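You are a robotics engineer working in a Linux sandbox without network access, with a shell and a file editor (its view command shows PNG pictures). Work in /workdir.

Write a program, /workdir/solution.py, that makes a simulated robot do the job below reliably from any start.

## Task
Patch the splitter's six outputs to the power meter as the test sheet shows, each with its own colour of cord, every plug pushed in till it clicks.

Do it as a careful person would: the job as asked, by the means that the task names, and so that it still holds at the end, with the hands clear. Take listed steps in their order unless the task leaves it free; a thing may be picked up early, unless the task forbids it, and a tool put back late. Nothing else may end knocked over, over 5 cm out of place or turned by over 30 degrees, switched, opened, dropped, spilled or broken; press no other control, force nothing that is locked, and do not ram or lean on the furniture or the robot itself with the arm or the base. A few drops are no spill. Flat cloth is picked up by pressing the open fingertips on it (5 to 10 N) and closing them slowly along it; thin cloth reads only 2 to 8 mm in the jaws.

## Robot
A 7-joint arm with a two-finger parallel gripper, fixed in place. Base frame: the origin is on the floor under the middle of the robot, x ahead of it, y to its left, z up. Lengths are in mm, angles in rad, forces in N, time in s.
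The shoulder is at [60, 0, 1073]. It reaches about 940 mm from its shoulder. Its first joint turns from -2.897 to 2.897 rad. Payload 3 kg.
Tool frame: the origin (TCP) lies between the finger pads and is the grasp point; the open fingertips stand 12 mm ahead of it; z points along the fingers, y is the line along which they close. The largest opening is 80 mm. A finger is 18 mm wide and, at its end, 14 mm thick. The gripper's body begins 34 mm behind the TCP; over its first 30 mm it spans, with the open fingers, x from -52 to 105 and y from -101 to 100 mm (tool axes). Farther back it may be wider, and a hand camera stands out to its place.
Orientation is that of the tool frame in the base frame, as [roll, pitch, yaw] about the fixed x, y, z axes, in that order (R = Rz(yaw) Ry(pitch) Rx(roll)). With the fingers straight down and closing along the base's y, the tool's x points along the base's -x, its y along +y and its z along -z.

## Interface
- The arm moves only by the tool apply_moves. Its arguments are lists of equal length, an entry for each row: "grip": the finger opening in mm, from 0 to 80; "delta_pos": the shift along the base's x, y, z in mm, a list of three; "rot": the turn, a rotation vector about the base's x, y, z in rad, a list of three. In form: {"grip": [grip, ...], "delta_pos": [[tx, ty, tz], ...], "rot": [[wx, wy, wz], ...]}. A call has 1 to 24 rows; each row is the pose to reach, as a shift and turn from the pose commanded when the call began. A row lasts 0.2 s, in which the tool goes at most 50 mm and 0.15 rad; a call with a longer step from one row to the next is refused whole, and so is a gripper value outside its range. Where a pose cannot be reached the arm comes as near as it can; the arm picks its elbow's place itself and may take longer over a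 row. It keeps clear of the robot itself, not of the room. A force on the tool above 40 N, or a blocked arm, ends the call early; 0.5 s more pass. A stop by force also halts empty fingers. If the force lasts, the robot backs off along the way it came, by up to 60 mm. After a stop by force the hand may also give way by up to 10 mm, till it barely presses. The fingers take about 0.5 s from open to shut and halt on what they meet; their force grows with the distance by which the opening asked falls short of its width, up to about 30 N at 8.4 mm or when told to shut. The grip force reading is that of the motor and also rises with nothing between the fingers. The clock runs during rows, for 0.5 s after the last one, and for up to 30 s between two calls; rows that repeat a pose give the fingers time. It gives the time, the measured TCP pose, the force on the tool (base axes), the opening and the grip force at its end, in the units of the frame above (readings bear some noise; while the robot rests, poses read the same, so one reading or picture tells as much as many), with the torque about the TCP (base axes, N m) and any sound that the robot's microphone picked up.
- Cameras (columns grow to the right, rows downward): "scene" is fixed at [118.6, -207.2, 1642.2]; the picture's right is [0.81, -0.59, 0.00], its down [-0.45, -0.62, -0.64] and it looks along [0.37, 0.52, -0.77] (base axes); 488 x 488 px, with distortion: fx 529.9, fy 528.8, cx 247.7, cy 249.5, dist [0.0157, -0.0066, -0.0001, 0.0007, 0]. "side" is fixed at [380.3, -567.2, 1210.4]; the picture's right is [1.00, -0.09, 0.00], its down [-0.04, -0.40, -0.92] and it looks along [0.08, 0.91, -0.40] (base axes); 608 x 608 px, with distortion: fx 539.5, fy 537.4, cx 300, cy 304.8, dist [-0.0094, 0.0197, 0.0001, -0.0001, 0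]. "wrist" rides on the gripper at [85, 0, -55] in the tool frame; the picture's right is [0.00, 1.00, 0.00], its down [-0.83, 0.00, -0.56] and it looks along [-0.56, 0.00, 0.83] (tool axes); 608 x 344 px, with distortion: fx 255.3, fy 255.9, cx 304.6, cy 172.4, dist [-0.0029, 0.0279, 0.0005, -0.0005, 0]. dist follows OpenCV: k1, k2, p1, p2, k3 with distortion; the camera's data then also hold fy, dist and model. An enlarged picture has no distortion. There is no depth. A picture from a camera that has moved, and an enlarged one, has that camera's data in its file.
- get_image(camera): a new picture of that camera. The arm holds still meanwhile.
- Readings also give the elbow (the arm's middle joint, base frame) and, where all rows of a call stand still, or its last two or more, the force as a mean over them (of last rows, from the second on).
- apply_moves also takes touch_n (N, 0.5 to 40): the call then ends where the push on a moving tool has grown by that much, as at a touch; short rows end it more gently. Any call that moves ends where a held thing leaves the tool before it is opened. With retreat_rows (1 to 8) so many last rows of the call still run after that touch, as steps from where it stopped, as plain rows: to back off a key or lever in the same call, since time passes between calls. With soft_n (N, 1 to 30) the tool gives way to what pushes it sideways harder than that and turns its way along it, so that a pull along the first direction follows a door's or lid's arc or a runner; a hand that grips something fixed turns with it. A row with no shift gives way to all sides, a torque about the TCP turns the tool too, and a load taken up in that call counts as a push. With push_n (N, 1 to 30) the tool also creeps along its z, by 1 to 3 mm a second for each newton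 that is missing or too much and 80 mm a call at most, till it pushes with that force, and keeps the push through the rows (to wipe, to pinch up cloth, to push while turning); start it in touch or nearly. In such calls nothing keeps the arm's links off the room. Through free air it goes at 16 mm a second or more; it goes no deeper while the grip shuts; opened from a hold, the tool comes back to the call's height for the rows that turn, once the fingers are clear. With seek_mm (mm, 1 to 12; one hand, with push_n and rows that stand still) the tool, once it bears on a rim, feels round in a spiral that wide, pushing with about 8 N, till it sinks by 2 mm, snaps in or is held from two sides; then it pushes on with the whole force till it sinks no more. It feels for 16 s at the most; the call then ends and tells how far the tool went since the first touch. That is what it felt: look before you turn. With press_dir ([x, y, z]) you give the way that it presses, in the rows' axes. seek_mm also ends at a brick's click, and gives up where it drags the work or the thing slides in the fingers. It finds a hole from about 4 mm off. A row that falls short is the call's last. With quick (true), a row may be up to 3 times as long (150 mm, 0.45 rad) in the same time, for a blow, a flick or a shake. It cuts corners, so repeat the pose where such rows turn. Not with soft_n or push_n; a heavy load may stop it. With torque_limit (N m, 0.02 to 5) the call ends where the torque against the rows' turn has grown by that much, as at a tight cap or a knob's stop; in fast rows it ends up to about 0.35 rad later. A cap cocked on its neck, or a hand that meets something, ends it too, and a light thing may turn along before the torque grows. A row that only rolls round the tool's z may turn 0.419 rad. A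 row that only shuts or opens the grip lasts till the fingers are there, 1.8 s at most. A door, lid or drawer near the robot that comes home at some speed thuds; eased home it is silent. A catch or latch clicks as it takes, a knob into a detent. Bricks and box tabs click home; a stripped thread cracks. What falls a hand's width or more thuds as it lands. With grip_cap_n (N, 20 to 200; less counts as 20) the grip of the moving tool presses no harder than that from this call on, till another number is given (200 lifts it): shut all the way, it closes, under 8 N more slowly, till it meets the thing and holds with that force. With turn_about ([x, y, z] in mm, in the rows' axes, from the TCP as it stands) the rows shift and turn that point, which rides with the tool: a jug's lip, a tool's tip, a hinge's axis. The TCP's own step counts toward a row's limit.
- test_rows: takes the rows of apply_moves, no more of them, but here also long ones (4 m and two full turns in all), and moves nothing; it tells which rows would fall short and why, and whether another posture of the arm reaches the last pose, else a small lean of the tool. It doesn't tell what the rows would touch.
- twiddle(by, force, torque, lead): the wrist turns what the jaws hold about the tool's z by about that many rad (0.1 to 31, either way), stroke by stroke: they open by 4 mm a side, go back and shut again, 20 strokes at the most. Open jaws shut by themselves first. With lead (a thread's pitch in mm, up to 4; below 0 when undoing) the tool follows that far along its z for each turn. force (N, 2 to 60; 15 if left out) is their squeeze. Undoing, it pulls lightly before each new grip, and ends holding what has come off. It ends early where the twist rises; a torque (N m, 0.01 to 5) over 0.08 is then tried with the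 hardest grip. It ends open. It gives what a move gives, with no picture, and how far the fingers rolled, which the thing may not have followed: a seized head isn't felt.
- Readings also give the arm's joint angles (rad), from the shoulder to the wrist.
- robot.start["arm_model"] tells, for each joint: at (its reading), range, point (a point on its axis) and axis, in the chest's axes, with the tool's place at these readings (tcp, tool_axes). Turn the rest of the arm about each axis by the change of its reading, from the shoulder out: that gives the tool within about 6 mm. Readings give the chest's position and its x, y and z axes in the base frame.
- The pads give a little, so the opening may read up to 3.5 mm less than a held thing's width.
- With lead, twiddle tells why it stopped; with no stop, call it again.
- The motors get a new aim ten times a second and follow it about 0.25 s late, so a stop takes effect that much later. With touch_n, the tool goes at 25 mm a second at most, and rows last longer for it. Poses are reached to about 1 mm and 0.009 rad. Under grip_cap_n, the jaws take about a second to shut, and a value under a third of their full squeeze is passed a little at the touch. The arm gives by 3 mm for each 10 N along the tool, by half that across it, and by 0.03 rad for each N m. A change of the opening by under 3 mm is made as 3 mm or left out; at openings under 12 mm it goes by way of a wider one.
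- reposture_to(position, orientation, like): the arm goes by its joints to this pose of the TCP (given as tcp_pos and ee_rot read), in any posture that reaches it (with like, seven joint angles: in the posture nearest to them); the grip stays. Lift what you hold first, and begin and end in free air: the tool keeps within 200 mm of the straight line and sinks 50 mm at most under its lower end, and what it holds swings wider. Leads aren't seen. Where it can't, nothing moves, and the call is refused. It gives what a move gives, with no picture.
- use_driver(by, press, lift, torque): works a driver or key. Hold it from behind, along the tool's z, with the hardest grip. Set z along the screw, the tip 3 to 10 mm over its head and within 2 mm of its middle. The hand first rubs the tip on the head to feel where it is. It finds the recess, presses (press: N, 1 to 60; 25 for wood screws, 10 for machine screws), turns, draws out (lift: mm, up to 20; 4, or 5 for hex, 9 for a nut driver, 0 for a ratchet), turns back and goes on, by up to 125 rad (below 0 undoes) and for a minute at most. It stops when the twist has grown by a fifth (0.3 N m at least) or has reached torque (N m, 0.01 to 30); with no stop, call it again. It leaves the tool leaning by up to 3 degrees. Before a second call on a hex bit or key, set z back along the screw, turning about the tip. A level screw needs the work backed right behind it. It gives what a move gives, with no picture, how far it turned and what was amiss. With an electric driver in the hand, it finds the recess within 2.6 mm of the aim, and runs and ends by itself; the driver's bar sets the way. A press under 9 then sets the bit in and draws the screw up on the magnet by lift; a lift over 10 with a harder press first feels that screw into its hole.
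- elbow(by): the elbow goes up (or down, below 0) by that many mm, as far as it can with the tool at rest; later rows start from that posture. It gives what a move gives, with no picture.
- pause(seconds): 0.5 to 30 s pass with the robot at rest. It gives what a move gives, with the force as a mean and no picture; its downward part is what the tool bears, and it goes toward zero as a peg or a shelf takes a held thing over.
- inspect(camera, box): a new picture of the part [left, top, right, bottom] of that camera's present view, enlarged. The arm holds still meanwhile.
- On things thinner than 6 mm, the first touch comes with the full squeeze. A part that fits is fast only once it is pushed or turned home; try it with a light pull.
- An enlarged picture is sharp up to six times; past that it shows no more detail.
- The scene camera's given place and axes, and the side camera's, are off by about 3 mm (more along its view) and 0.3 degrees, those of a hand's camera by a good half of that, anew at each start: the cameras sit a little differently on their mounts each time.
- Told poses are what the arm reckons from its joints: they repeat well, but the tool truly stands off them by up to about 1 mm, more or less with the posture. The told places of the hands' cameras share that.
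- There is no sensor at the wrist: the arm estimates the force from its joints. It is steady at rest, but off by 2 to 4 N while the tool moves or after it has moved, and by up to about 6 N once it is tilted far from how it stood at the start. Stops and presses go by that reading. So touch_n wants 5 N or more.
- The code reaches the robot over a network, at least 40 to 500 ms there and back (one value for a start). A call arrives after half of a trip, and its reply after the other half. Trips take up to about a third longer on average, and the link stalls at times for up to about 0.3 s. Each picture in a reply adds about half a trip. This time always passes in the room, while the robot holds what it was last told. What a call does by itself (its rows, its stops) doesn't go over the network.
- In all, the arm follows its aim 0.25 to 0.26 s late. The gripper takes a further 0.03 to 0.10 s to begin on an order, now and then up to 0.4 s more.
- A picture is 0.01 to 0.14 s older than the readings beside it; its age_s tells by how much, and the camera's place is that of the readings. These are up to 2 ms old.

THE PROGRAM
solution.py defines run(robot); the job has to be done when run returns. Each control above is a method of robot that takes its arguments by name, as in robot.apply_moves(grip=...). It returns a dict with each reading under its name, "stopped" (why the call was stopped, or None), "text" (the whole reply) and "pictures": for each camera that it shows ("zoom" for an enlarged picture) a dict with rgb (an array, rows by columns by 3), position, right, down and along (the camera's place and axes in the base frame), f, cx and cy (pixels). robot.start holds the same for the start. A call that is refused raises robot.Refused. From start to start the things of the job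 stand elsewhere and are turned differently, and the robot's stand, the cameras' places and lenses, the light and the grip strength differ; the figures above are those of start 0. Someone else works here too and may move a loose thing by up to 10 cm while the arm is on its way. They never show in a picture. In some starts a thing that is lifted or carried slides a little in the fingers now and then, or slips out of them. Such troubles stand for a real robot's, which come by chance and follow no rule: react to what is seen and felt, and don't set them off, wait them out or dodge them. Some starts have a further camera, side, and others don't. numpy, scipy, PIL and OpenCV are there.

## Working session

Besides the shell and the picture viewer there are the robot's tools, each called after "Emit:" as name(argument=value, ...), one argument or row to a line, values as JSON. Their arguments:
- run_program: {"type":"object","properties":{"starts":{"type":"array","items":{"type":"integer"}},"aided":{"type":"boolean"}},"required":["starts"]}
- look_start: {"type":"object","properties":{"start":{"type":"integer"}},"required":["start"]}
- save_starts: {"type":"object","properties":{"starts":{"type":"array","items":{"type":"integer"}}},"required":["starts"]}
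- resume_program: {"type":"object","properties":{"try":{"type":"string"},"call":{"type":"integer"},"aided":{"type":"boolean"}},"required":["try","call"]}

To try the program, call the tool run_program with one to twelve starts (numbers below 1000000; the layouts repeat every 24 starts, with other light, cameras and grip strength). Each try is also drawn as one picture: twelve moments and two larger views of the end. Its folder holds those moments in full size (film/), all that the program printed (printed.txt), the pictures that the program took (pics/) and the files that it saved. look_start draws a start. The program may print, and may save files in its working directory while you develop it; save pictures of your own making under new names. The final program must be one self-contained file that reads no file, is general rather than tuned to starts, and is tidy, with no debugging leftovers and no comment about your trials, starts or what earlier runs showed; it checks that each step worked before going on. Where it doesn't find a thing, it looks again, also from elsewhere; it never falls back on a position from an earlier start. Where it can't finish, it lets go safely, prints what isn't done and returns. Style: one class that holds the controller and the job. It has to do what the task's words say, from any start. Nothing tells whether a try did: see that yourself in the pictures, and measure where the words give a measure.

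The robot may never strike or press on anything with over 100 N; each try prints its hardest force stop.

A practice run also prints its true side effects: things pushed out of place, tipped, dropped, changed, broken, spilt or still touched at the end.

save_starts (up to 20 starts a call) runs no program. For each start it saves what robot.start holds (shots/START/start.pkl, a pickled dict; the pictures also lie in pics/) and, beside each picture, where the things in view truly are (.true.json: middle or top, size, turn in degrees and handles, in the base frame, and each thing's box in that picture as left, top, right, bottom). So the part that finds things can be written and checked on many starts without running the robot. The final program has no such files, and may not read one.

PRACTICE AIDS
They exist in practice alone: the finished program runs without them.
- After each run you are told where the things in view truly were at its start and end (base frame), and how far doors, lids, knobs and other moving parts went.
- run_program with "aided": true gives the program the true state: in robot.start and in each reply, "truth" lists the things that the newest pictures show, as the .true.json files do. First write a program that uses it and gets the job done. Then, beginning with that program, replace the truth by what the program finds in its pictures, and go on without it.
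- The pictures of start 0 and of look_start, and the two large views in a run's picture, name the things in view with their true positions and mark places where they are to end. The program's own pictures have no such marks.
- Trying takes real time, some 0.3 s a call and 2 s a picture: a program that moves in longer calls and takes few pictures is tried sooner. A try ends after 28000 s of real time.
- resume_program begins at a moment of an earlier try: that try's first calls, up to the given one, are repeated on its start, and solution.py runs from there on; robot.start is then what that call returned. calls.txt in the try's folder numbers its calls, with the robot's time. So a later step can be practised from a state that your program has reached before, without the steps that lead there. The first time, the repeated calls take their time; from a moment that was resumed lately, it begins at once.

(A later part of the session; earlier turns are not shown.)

```bash
cd /workdir; ls; wc -l main.py; cat x1.txt
```

```text
L
boxes.pkl
col.npy
col.py
crop.py
dev.py
e1.py
e2.py
e3.py
ed.py
exp.py
exp2.py
fit.py
geo.py
kin.py
last.py
lat.py
lg.py
lg.sh
lib.py
main.py
main_v1.py
main_v2.py
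mk.py
mkexp.py
mont.py
off.py
pics
pm.py
pr.py
rk.py
rl.py
rows.py
runs
seeks.py
sh.py
sheet_t.py
shots
solution.py
start0
stats.py
stg.py
t1.py
t2.py
t3.py
t4.py
t5.py
t6.py
t7.py
t8.py
t9.py
v
x1.txt
1624 main.py
plug = at('green', 430, -57); out = []
for height, roll in ((25, 0), (40, 0), (35, 0.5), (35, -0.5), (50, 0.7), (50, -0.7)):
    plug = P.examine(plug)
    if plug is None: out.append('lost'); break
    t = tr('green', plug.centre); out.append(f"{t['foot_top_z']} {np.degrees(P.wrap(plug.heading - np.radians(t['yaw'] + 90))):.0f}")
    P.grip = 20.0; P.come_over(P.at_height(plug.centre, 15), plug.heading, P.STEEP)
    P.lower(plug.centre + P.ahead(plug.heading) * 3, plug.heading, P.STEEP, 3.7); out.append(f'w{P.set_grip(0.0)} -> {height},{roll}')
    P.move(P.pos + UP * height)
    if roll: P.rows(np.zeros((7, 3)), np.outer(np.minimum(np.arange(1, 8) / 6, 1), P.ahead(plug.heading) * roll))
    P.set_grip(40.0); P.rise(); P.expect_at(plug, plug.centre)
plug = P.examine(plug)
if plug: t = tr('green', plug.centre); out.append(f"{t['foot_top_z']} {np.degrees(P.wrap(plug.heading - np.radians(t['yaw'] + 90))):.0f}")
_print('; '.join(out))
```

```bash
cd /workdir; sed -n 1,520p main.py
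```

```text
"""Patch the splitter's six outputs to the power meter as the test sheet shows.

Everything is seen with the wrist camera. The hand's attitude is a heading (the way the fingers
lean, with the camera trailing) and a lean from the vertical. Units are mm, rad and N.
"""
from collections import Counter
from types import SimpleNamespace

import cv2
import numpy as np
from scipy.ndimage import map_coordinates, median_filter
from scipy.optimize import linear_sum_assignment, minimize
from scipy.spatial.transform import Rotation

UP = np.array([0.0, 0.0, 1.0])


class Patcher:
    # The splitter and the meter.
    BOX_WIDTH, BOX_DEPTH, BOX_HEIGHT = 260.0, 170.0, 111.0
    PITCH, SOCKET_HEIGHT, SOCKET_DEPTH = 38.0, 42.0, 7.7
    FOOT_ACROSS, FOOT_DEPTHS = 106.0, (24.0, 146.0)
    FREE_DEPTH = 125.0      # beside the boxes the table is bare this far behind their fronts
    PROUD_LIMIT = 15.0      # how far a box may stand ahead of its neighbour before the hand meets it
    NUDGE_LIMIT = 42.0      # how far a box's middle may be moved to make room
    LIFT_LIMIT = 44.0       # and how far to free a cord

    # The cords: hue in degrees, its tolerance, and the chroma of a plug against the table.
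    COLOURS = {'red': (3, 8, 0.70), 'orange': (23, 8, 0.80), 'brown': (24, 10, 0.33),
               'yellow': (44, 9, 0.62), 'green': (133, 25, 0.40), 'blue': (215, 25, 0.50)}
    PLUG_HALF_LENGTH, PLUG_AXIS, SEATED_LENGTH = 25.0, 4.0, 55.0
    CORD_SPAN = 520.0
    SURE_LIKENESS = 0.86    # how well an outline has to match to be taken for a plug

    # The hand and the arm.
    LEAN = np.radians(27)   # the camera clears the table and the hand clears a box's upper edge
    CAMERA = np.array([85.0, 0.0, -55.0])
    CAMERA_PITCH = np.radians(34)
    PAD_EDGE, PAD_WIDTH = np.array([7.8, 0.0, 11.2]), 17.8
    STEEP, FACE_LEAN, RAKE_LEAN, DRAG_LEAN = np.radians((8, 15, 22, 30))
    OPENING = 20.0
    OVER_CORDS = 3.7        # fingertips this far above the table pass over a cord
    TRAVEL_HEIGHT, CARRY_HEIGHT = 140.0, 90.0
    STIFFNESS = 2.4
    AT_MOUTH = -5.8         # a plug that stops this short of its seat has not entered the socket
    SHOULDER = np.array([60.0, 0.0, 1073.0])
    WRIST_REACH = 700.0

    def __init__(self, robot):
        self.robot = robot
        self.grip = 80.0
        self.gains = None           # white balance
        self.mount = np.zeros(3)    # error of the camera's place, in the tool frame
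        self.table = None
        self.boxes = []             # the splitter, then the meter
        self.sheet = {}             # colour -> (splitter socket, meter socket)
        self.loose = []             # plugs last seen lying on the table
        self.plugged = set()        # (colour, index of the box)
        self.tries = Counter()      # (colour, index of the box, kind of step) -> how often it was taken
        self.rolled = set()         # (colour, index of the box) of plugs that lie on their side
        self.widths = [7.9]         # what the jaws read on plugs that went in
        self.snags = [[], []]       # for each box, the cords that are caught behind a front foot
        self.misses = []            # places where a plug was sought in vain
        self.least_likeness = self.SURE_LIKENESS
        self.area = None            # outline of the table
        self.clicks = self.pops = 0
        self.chance = np.random.default_rng(0)
        self.hull = self.hand_points()
        self.note(robot.start)

    # ------------------------------------------------------------------ geometry

    @staticmethod
    def ahead(heading):
        return np.stack([np.cos(heading), np.sin(heading), np.zeros_like(heading)], -1)

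    @staticmethod
    def right(heading):
        return np.stack([np.sin(heading), -np.cos(heading), np.zeros_like(heading)], -1)

    @staticmethod
    def wrap(angle, low=-np.pi):
        return (angle - low) % (2 * np.pi) + low

    @staticmethod
    def attitude(heading, lean):
        return Rotation.from_euler('xyz', [np.pi, lean, heading + np.pi])

    @staticmethod
    def tip_drop(lean):
        """How far the fingers' lowest edge lies below the TCP."""
        return 12 * np.cos(lean) + 9 * abs(np.sin(lean))

    def azimuth(self, point):
        return np.arctan2(point[1] - self.SHOULDER[1], point[0] - self.SHOULDER[0])

    def radius(self, point):
        return np.linalg.norm((point - self.SHOULDER)[:2])

    def at_height(self, point, height):
        return np.array([point[0], point[1], self.table + height])

    def socket(self, box, index):
        return box.centre + self.right(box.heading) * self.PITCH * (index - 2.5)

    def socket_for(self, colour, end):
        return self.socket(self.boxes[end], self.sheet[colour][end])

    def on_box(self, box, points):
        """How far points lie behind a box's front and to the right of its middle."""
        return (points - box.centre) @ self.ahead(box.heading), (points - box.centre) @ self.right(box.heading)

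    def nearest_box(self, point):
        return min(self.boxes, key=lambda box: np.linalg.norm(box.centre - point))

    def work_heading(self):
        return np.arctan2(*sum(self.ahead(box.heading) for box in self.boxes)[1::-1])

    def work_point(self, back, across):
        """A point of the table, that far in front of the boxes and to the right of their middle."""
        heading = self.work_heading()
        middle = (self.boxes[0].centre + self.boxes[1].centre) / 2
        return self.at_height(middle - self.ahead(heading) * back + self.right(heading) * across, 0)

    @staticmethod
    def hand_points():
        """Points on the outline of the fingers, the hand, its camera and the wrist (tool frame)."""
        points = [(x, y * wide, z) for x in (-9, 9) for wide, z in ((24, 12), (30, -10), (36, -30))
                  for y in (-1, -0.5, 0, 0.5, 1)]
        for y in np.linspace(-101, 101, 15):
            taper = 7 if abs(y) > 95 else 0
            points += [(side * (x - taper), y, z) for side in (-1, 1)
                       for x, z in ((18, -34), (28, -60), (31, -100))]
        points += [(x, y, z) for y in (-15, 0, 15)
                   for x, z in ((-52, -43), (-52, -83), (45, -40), (67, -37), (89, -34), (106, -59))]
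        for angle in np.linspace(0, 2 * np.pi, 12, endpoint=False):
            points += [(r * np.cos(angle), r * np.sin(angle), z) for r, z in ((48, -115), (100, -190))]
        return np.array(points, float)

    def box_gap(self, points):
        """Level distance of points from the boxes."""
        gaps = []
        for box in self.boxes:
            depth, across = self.on_box(box, points)
            beside = abs(across) - self.BOX_WIDTH / 2
            gaps.append(np.where(beside > 0, np.hypot(beside, np.minimum(depth, 0)), -depth))
        return np.min(gaps, axis=0)

    def clearance(self, pos, heading, lean):
        """The least distance of the hand in that pose from the boxes, their plugs and what stands behind."""
        points = pos + self.attitude(heading, lean).apply(self.hull)
        height = points[:, 2] - self.table
        depth = (points - self.work_point(0, 0)) @ self.ahead(self.work_heading())
        gaps = [self.box_gap(points[height < self.BOX_HEIGHT + 3]), self.FREE_DEPTH - depth[height < 250]]
        low = points[height < self.SOCKET_HEIGHT + 10]
        for colour, end in self.plugged:
            depth, across = self.on_box(self.boxes[end], low)
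            across = across - self.PITCH * (self.sheet[colour][end] - 2.5)
            gaps.append(np.hypot(across, np.minimum(depth + self.SEATED_LENGTH, 0)) - 8)
        return np.concatenate(gaps).min(initial=np.inf)

    def in_reach(self, pos, heading, lean):
        """Whether the wrist can stand where that pose needs it."""
        axis = self.attitude(heading, lean).apply(UP)
        flange = pos - 207 * axis - self.SHOULDER
        wrist = np.hypot(flange @ axis, np.linalg.norm(np.cross(flange, axis)) - 88)
        turn = self.wrap(heading - self.azimuth(pos), np.radians(-125))
        return wrist < self.WRIST_REACH and self.radius(pos) > 220 and turn < np.radians(170)

    # ------------------------------------------------------------------ moving

    def listen(self, reply):
        """Count the latches that took and those that let go."""
        self.clicks += str(reply.get('heard')).count('snap')
        self.pops += str(reply.get('heard')).count('pop')
        if reply.get('heard') or reply.get('stopped'): print('      @', round(reply['time']), reply.get('heard'), str(reply.get('stopped'))[:70], np.round(reply.get('force', 0)).tolist())  # DBG
        return reply

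    def note(self, reply):
        self.reply = self.listen(reply)
        self.pos = np.array(reply['tcp_pos'], float)
        self.rot = Rotation.from_euler('xyz', reply['ee_rot'])
        self.force = np.array(reply['force'], float)
        _, left, along = self.rot.as_matrix().T
        self.heading = np.arctan2(-left[0], left[1])
        self.lean = np.arctan2(along @ self.ahead(self.heading), -along[2])

    def rows(self, shifts, turns=None, **options):
        shifts = np.array(shifts, float)
        turns = np.zeros_like(shifts) if turns is None else np.array(turns)
        self.note(self.robot.apply_moves(grip=[self.grip] * len(shifts), delta_pos=shifts.tolist(),
                                         rot=turns.tolist(), **options))

    def turn_between(self, start, start_heading, end, end_heading):
        """The change of heading between two poses, the way round that the wrist allows."""
        low = np.radians(-160)
        swing = self.wrap(self.azimuth(end) - self.azimuth(start))
        return (swing + self.wrap(end_heading - self.azimuth(end), low)
                - self.wrap(start_heading - self.azimuth(start), low))

    def move(self, pos, heading=None, lean=None, step=45.0, **options):
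        """Go in a straight line; tells whether the hand got there."""
        heading = self.heading if heading is None else heading
        lean = self.lean if lean is None else lean
        start, start_heading, start_lean = self.pos, self.heading, self.lean
        turn = self.turn_between(start, start_heading, pos, heading)
        askew = (self.rot * self.attitude(start_heading, start_lean).inv()).as_rotvec()
        angle = np.hypot(turn, lean - start_lean) + np.linalg.norm(askew)
        count = int(max(np.linalg.norm(pos - start) / step, angle / 0.12)) + 1
        shares = np.append(np.arange(1, count + 1) / count, 1)
        for part in np.array_split(shares, (len(shares) + 19) // 20):
            places = start + np.outer(part, pos - start)
            turns = [(Rotation.from_rotvec((1 - share) * askew)
                      * self.attitude(start_heading + share * turn, start_lean + share * (lean - start_lean))
                      * self.rot.inv()).as_rotvec() for share in part]
            aim = Rotation.from_rotvec(turns[-1]) * self.rot
            self.rows(places - self.pos, turns, **options)
            if (self.reply['stopped'] or np.linalg.norm(places[-1] - self.pos) > 4
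                    or (aim * self.rot.inv()).magnitude() > 0.02):
                return False
        return True

    def settle(self, pos, heading, lean, tolerance=0.6):
        """Go there and work off what is left of the error."""
        for _ in range(4):
            if not self.move(pos, heading, lean, step=25) and self.reply['stopped']:
                return False
            if np.abs(pos - self.pos).max() <= tolerance:
                break
        return np.linalg.norm(pos - self.pos) < 2.5

    def creep(self, pos, heading=None, lean=None, force=8):
        """Move with care; eases back and gives up where something keeps resisting or a held thing is lost."""
        heading = self.heading if heading is None else heading
        lean = self.lean if lean is None else lean
        rest, way = self.force, (pos - self.pos) / max(np.linalg.norm(pos - self.pos), 1)
        for attempt in range(4):
            start = self.pos
            if self.move(pos, heading, lean, step=20, touch_n=force):
                return True
            if 'force' not in str(self.reply['stopped']):
                return False
            if ((rest - self.force) @ way > 5.5 or np.linalg.norm(self.force - rest) > 9
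                    or (attempt and np.linalg.norm(self.pos - start) < 10)):
                break
        self.rows([-way * 4, -way * 6])
        return False

        self.grip = opening
        self.rows(np.zeros((3, 3)))
        return self.reply['grip_width']

    def rise(self):
        """Go straight up till the hand is above the boxes."""
        if self.table is not None and self.pos[2] < self.table + self.TRAVEL_HEIGHT - 5:
            self.move(self.at_height(self.pos, self.TRAVEL_HEIGHT))

    def reposture(self, heading):
        """Unwind the arm above the middle of the work, ready for that heading."""
        self.rise()
        home = self.work_point(200, 0) + UP * 280
        home[:2] = self.SHOULDER[:2] + 430 * self.ahead(self.azimuth(home))[:2]
        self.move(home)
        turn = self.wrap(heading - self.azimuth(home), np.radians(-160))
        like = [self.azimuth(home) - 0.4 * turn, 0.3, 0.4 * turn, 2.2, 0.0, 0.7, -0.85 * turn]
        try:
            self.note(self.robot.reposture_to(position=home.tolist(), like=like, orientation=self.attitude(
                heading, np.radians(10)).as_euler('xyz').tolist()))
        except self.robot.Refused:
            pass

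    def travel(self, pos, heading, lean):
        """Take the empty hand to a pose above the boxes."""
        self.rise()
        if self.move(pos, heading, lean) or self.move(pos, heading, lean):
            return True
        if len(self.boxes) < 2:
            return False
        self.reposture(heading)
        return self.move(pos, heading, lean)

    def can_follow(self, poses):
        """Whether the arm gets through these poses (position, heading, lean) from its posture."""
        pos, heading, lean = self.pos, self.heading, self.lean
        shifts, turns = [], []
        for end, end_heading, end_lean in poses:
            turn = self.turn_between(pos, heading, end, end_heading)
            for share in (0.5, 1.0):
                shifts.append((pos + share * (end - pos) - self.pos).tolist())
                turns.append((self.attitude(heading + share * turn, lean + share * (end_lean - lean))
                              * self.rot.inv()).as_rotvec().tolist())
            pos, heading, lean = end, end_heading, end_lean
        answer = self.robot.test_rows(grip=[self.grip] * len(shifts), delta_pos=shifts, rot=turns)
        return 'would fall short' not in answer

    def come_over(self, pos, heading, lean, then=()):
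        """Stand above a pose, in a posture that reaches it and the poses after it."""
        above = self.at_height(pos, self.TRAVEL_HEIGHT)
        path = [(pos, heading, lean), *then]
        if self.travel(above, heading, lean) and self.can_follow(path):
            return True
        self.reposture(heading)
        return self.move(above, heading, lean) and self.can_follow(path)

    def lower(self, point, heading, lean, lift=0.0):
        """Bring the fingertips down on the table, or to that far above it; returns their height."""
        floor = self.at_height(point, self.tip_drop(lean))
        if self.clearance(floor, heading, lean) > 110:
            self.move(floor + UP * 18, heading, lean, step=30)
        elif not self.creep(floor + UP * 14, heading, lean, 7):
            return self.pos[2] - floor[2]
        self.settle(floor + UP * 12, heading, lean, 0.8)
        self.move(floor + UP * (lift or -5), heading, lean, step=2, touch_n=6 if lift else 5)
        height = self.pos[2] - floor[2]
        if not lift and self.reply['stopped'] and height < 1.5:
            self.table += 0.3 * height
        return height

    # ------------------------------------------------------------------ pictures

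    def picture(self, box=None):
        """A white-balanced picture of the wrist camera, or of a part of its view, with its geometry."""
        if box is None:
            data = self.listen(self.robot.get_image(camera='wrist'))['pictures']['wrist']
        else:
            data = self.listen(self.robot.inspect(camera='wrist', box=[int(edge) for edge in box]))['pictures']['zoom']
        return self.develop(data)

    def close_up(self, view, point, width):
        """An enlarged picture round a point of the present view; that many of its pixels wide."""
        half = np.array([width, width * 0.8]) / 2
        middle = np.clip(self.project(view, point), half, view.rgb.shape[1::-1] - half)
        return self.picture([*(middle - half), *(middle + half)])

    def develop(self, data):
        rgb = np.asarray(data['rgb'], np.float32)
        grey = rgb.mean(2)
        plain = (grey >= np.percentile(grey, 55)) & (np.ptp(rgb, axis=2) < 0.25 * grey) & (rgb.max(2) < 250)
        white = np.median(rgb[plain], axis=0) if plain.any() else np.full(3, grey.max())
        gains = white.mean() / white if self.gains is None else self.gains
        u, _, v = np.linalg.svd(np.array([data['right'], data['down'], data['along']], float))
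        return SimpleNamespace(
            rgb=rgb * np.float32(gains * 180 / white.mean()), gains=gains, axes=u @ v,
            eye=np.array(data['position'], float) + self.rot.apply(self.mount),
            matrix=np.array([[data['f'], 0, data['cx']], [0, data.get('fy', data['f']), data['cy']], [0, 0, 1.0]]),
            dist=np.array(data.get('dist', np.zeros(5)), float))

    @staticmethod
    def project(view, points):
        local = (points - view.eye) @ view.axes.T
        depth = np.maximum(local[..., 2], 1.0)
        x, y = local[..., 0] / depth, local[..., 1] / depth
        k1, k2, p1, p2, _ = view.dist
        square = np.minimum(x * x + y * y, 2.5)
        scale = 1 + k1 * square + k2 * square ** 2
        u = x * scale + 2 * p1 * x * y + p2 * (square + 2 * x * x)
        v = y * scale + 2 * p2 * x * y + p1 * (square + 2 * y * y)
        return np.stack([u, v], -1) * np.diag(view.matrix)[:2] + view.matrix[:2, 2]

    @staticmethod
    def rays(view, pixels):
        flat = cv2.undistortPoints(np.array(pixels, float).reshape(-1, 1, 2), view.matrix, view.dist)[:, 0]
        return np.c_[flat, np.ones(len(flat))] @ view.axes

    @staticmethod
    def sample(image, pixels):
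        return map_coordinates(image, [pixels[..., 1], pixels[..., 0]], order=1)

    def rectify(self, view, image, origin, across, down, size):
        """Resample an image of the view on a plane grid of size (columns, rows)."""
        columns, rows = np.meshgrid(np.arange(size[0]), np.arange(size[1]))
        pixels = self.project(view, origin + columns[..., None] * across + rows[..., None] * down)
        return cv2.remap(image, pixels.astype(np.float32), None, cv2.INTER_LINEAR)

    def colours_at(self, view, points):
        pixels = self.project(view, points)
        return np.stack([self.sample(view.rgb[..., channel], pixels) for channel in range(3)], -1)

    def aim_at(self, point, height, heading, opening=80.0):
        """Put the camera that far above a point, or as near as it gets, and take a picture."""
        reach = np.clip(self.radius(point) - 20, 270, 650)
        eye = self.SHOULDER + self.ahead(self.azimuth(point)) * reach
        eye[2] = point[2] + height
        lean = np.arctan2((point - eye) @ self.ahead(heading), height) - self.CAMERA_PITCH + np.radians(6)
        lean = max(lean, np.radians(-30))
        self.grip = opening
        self.travel(eye - self.attitude(heading, lean).apply(self.CAMERA), heading, lean)
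        return self.picture()

    def calibrate_mount(self):
        """Find how the camera sits on its mount from how it sees the shut pads against the table."""
        self.aim_at(self.work_point(230, 0), 250, self.work_heading(), opening=0.0)
        view = self.picture([239, 214, 371, 289])
        edge = self.pos + self.rot.apply(self.PAD_EDGE)
        across, down, along = view.axes
        grey = self.rectify(view, view.rgb.mean(2), edge - 15 * across - 5 * down, across / 10, down / 10, (301, 161))
        by_row, by_column = np.gradient(cv2.GaussianBlur(grey, (0, 0), 1.5))

        def peak(profile):
            weights = np.maximum(profile - 0.5 * profile.max(), 0)
            weights[abs(np.arange(len(profile)) - profile.argmax()) > 5] = 0
            return np.average(np.arange(len(profile)), weights=weights)

        top = peak(np.median(-by_row[:100, 100:200], axis=1))
        band = by_column[int(top) + 36:int(top) + 57].mean(0)
        left, right = peak(-band[:150]), 150 + peak(band[150:])
        sight = edge - view.eye + across * ((left + right) / 2 - 150) / 10 + down * (top - 50) / 10
        error = edge - sight * self.PAD_WIDTH / ((right - left) / 10) - view.eye
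        print('pads', np.round([top, left, right], 1), 'mount', self.rot.inv().apply(error).round(2))  # DBG
        if np.linalg.norm(error) < 7:
            self.mount = self.rot.inv().apply(error)
            for box in self.boxes:
                box.centre = box.centre + self.attitude(box.heading, self.FACE_LEAN).apply(self.mount)
            self.table = np.mean([box.centre[2] for box in self.boxes]) - self.SOCKET_HEIGHT
        print('table', round(self.table, 2))  # DBG

    # ------------------------------------------------------------------ the boxes

    @staticmethod
    def greenness(view):
        red, green, blue = view.rgb.transpose(2, 0, 1)
        return np.clip(green - np.maximum(red, blue), -3, 40)

    def fit_row(self, view, centre, heading):
        """Fit the six green socket frames to a picture, beginning at a guess."""
        across, up = (grid.ravel() for grid in np.meshgrid(np.arange(-14.5, 15), np.arange(-10.5, 11)))
        frame = ((abs(across) < 11) & (abs(up) < 5)) | ((abs(across) < 8) & (abs(up) < 7.5))
        frame &= (abs(across) > 5.5) | (abs(up) > 5)
        weights = np.tile(frame / frame.sum() - ~frame / (~frame).sum(), 6) / 6
        across = (across + self.PITCH * (np.arange(6)[:, None] - 2.5)).ravel()
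        up = np.tile(up, 6)
        green = self.greenness(view)
        guess = np.append(centre, 100 * heading)
        scale = view.matrix[0, 0] / np.linalg.norm(centre - view.eye)

        def misfit(values):
            points = values[:3] + np.outer(across, self.right(values[3] / 100)) + np.outer(up, UP)
            return -weights @ self.sample(image, self.project(view, points))

        for blur in (3.0, 0.6):
            image = cv2.GaussianBlur(green, (0, 0), max(blur * scale, 0.6))
            simplex = np.vstack([guess, guess + np.eye(4) * blur * 1.5])
            result = minimize(misfit, guess, method='Nelder-Mead',
                              options={'initial_simplex': simplex, 'xatol': 0.03, 'fatol': 0.003})
            guess = result.x
        box = SimpleNamespace(centre=guess[:3], heading=guess[3] / 100, score=-result.fun)
        between = np.array([self.socket(box, index + 0.5) for index in range(5)])
        box.light = np.median(self.sample(view.rgb.mean(2), self.project(view, between)))
        return box

    def find_rows(self, view):
        """Rows of six sockets in a picture; their pitch gives their distance."""
        green = self.greenness(view)
        spots = cv2.GaussianBlur(green, (0, 0), 2.5) - cv2.GaussianBlur(green, (0, 0), 6)
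        rows, columns = np.nonzero(spots == cv2.dilate(spots, np.ones((7, 7), np.uint8)))
        strongest = np.argsort(-spots[rows, columns])[:150]
        rays = self.rays(view, np.c_[columns, rows][strongest])
        rays = rays[rays[:, 2] < -0.2]
        rays /= -rays[:, 2:]
        first, last = (index.ravel() for index in np.indices((len(rays), len(rays))))
        span = rays[last] - rays[first]
        drop = 5 * self.PITCH / np.maximum(np.linalg.norm(span, axis=1), 1e-6)
        heading = np.arctan2(span[:, 0], -span[:, 1])
        centre = view.eye + (rays[first] + rays[last]) / 2 * drop[:, None]
        facing = np.sum((centre - view.eye) * self.ahead(heading), 1)
        keep = (drop > 120) & (drop < 650) & (facing > 0.25 * drop)
        if self.table is not None:
            keep &= abs(centre[:, 2] - self.table - self.SOCKET_HEIGHT) < 0.12 * drop
        centre, heading = centre[keep], heading[keep]
        score = self.score_rows(view, centre, heading)
        found = []
        for index in np.argsort(-score)[:12]:
            if score[index] > 3.5 and all(self.rows_apart(view, centre[index], box.centre) for box in found):
                found.append(self.fit_row(view, centre[index], heading[index]))
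        return [box for box in found if box.score > 3]

    def score_rows(self, view, centres, headings):
        """How clearly six green spots stand out at each of these guesses."""
        stations = self.PITCH * np.arange(-3, 3.1, 0.5)[:, None] + np.outer(np.arange(13) % 2, [-6, 0, 6])
        points = centres[:, None, None] + stations[None, :, :, None] * self.right(headings)[:, None, None]
        level = self.sample(cv2.GaussianBlur(self.greenness(view), (0, 0), 1.2), self.project(view, points)).mean(2)
        contrast = np.sqrt(np.maximum(level[:, 1::2] - np.maximum(level[:, :-1:2], level[:, 2::2]), 0))
        return contrast.mean(1) + np.sort(contrast, 1)[:, 1]

    def refit(self, view, box):
        """Fit a box's sockets anew, also where it has been shifted or turned."""
        across, depth, turn = (grid.ravel() for grid in np.meshgrid(
            np.arange(-60, 61, 5), np.arange(-42, 43, 6), np.radians(np.arange(-15, 16, 3))))
        centres = box.centre + np.outer(across, self.right(box.heading)) + np.outer(depth, self.ahead(box.heading))
        best = np.argsort(-self.score_rows(view, centres, box.heading + turn))[:3]
        guesses = [(box.centre, box.heading), *zip(centres[best], box.heading + turn[best])]
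        return max((self.fit_row(view, *guess) for guess in guesses),
                   key=lambda fit: fit.score - 0.06 * np.linalg.norm(fit.centre - box.centre))

    @staticmethod
    def rows_apart(view, one, other):
        """Whether two row centres lie on clearly different lines of sight."""
        one, other = one - view.eye, other - view.eye
        return np.linalg.norm(np.cross(one, other)) / np.linalg.norm(one) > 130

    def face_view(self, box):
        """A close picture of a box's front."""
        self.grip = 80.0
        self.travel(box.centre - self.ahead(box.heading) * 85 + UP * 100, box.heading, self.FACE_LEAN)
        return self.picture()

    def measure_box(self, guess):
        """Measure a box that was seen from afar."""
        view = self.face_view(guess)
        fits = [self.fit_row(view, box.centre, box.heading) for box in (guess, *self.find_rows(view))
                if np.linalg.norm(box.centre - guess.centre) < 150]
        return max(fits, key=lambda fit: fit.score)

    def remeasure(self, box):
        """Bring a box's place up to date; returns the picture of its front."""
        for across, depth in ((0, 0), (0, -40), (0, 40), (70, 0), (-70, 0)):
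            guess = SimpleNamespace(heading=box.heading, centre=(
                box.centre + self.right(box.heading) * across + self.ahead(box.heading) * depth))
            view = self.face_view(guess)
```

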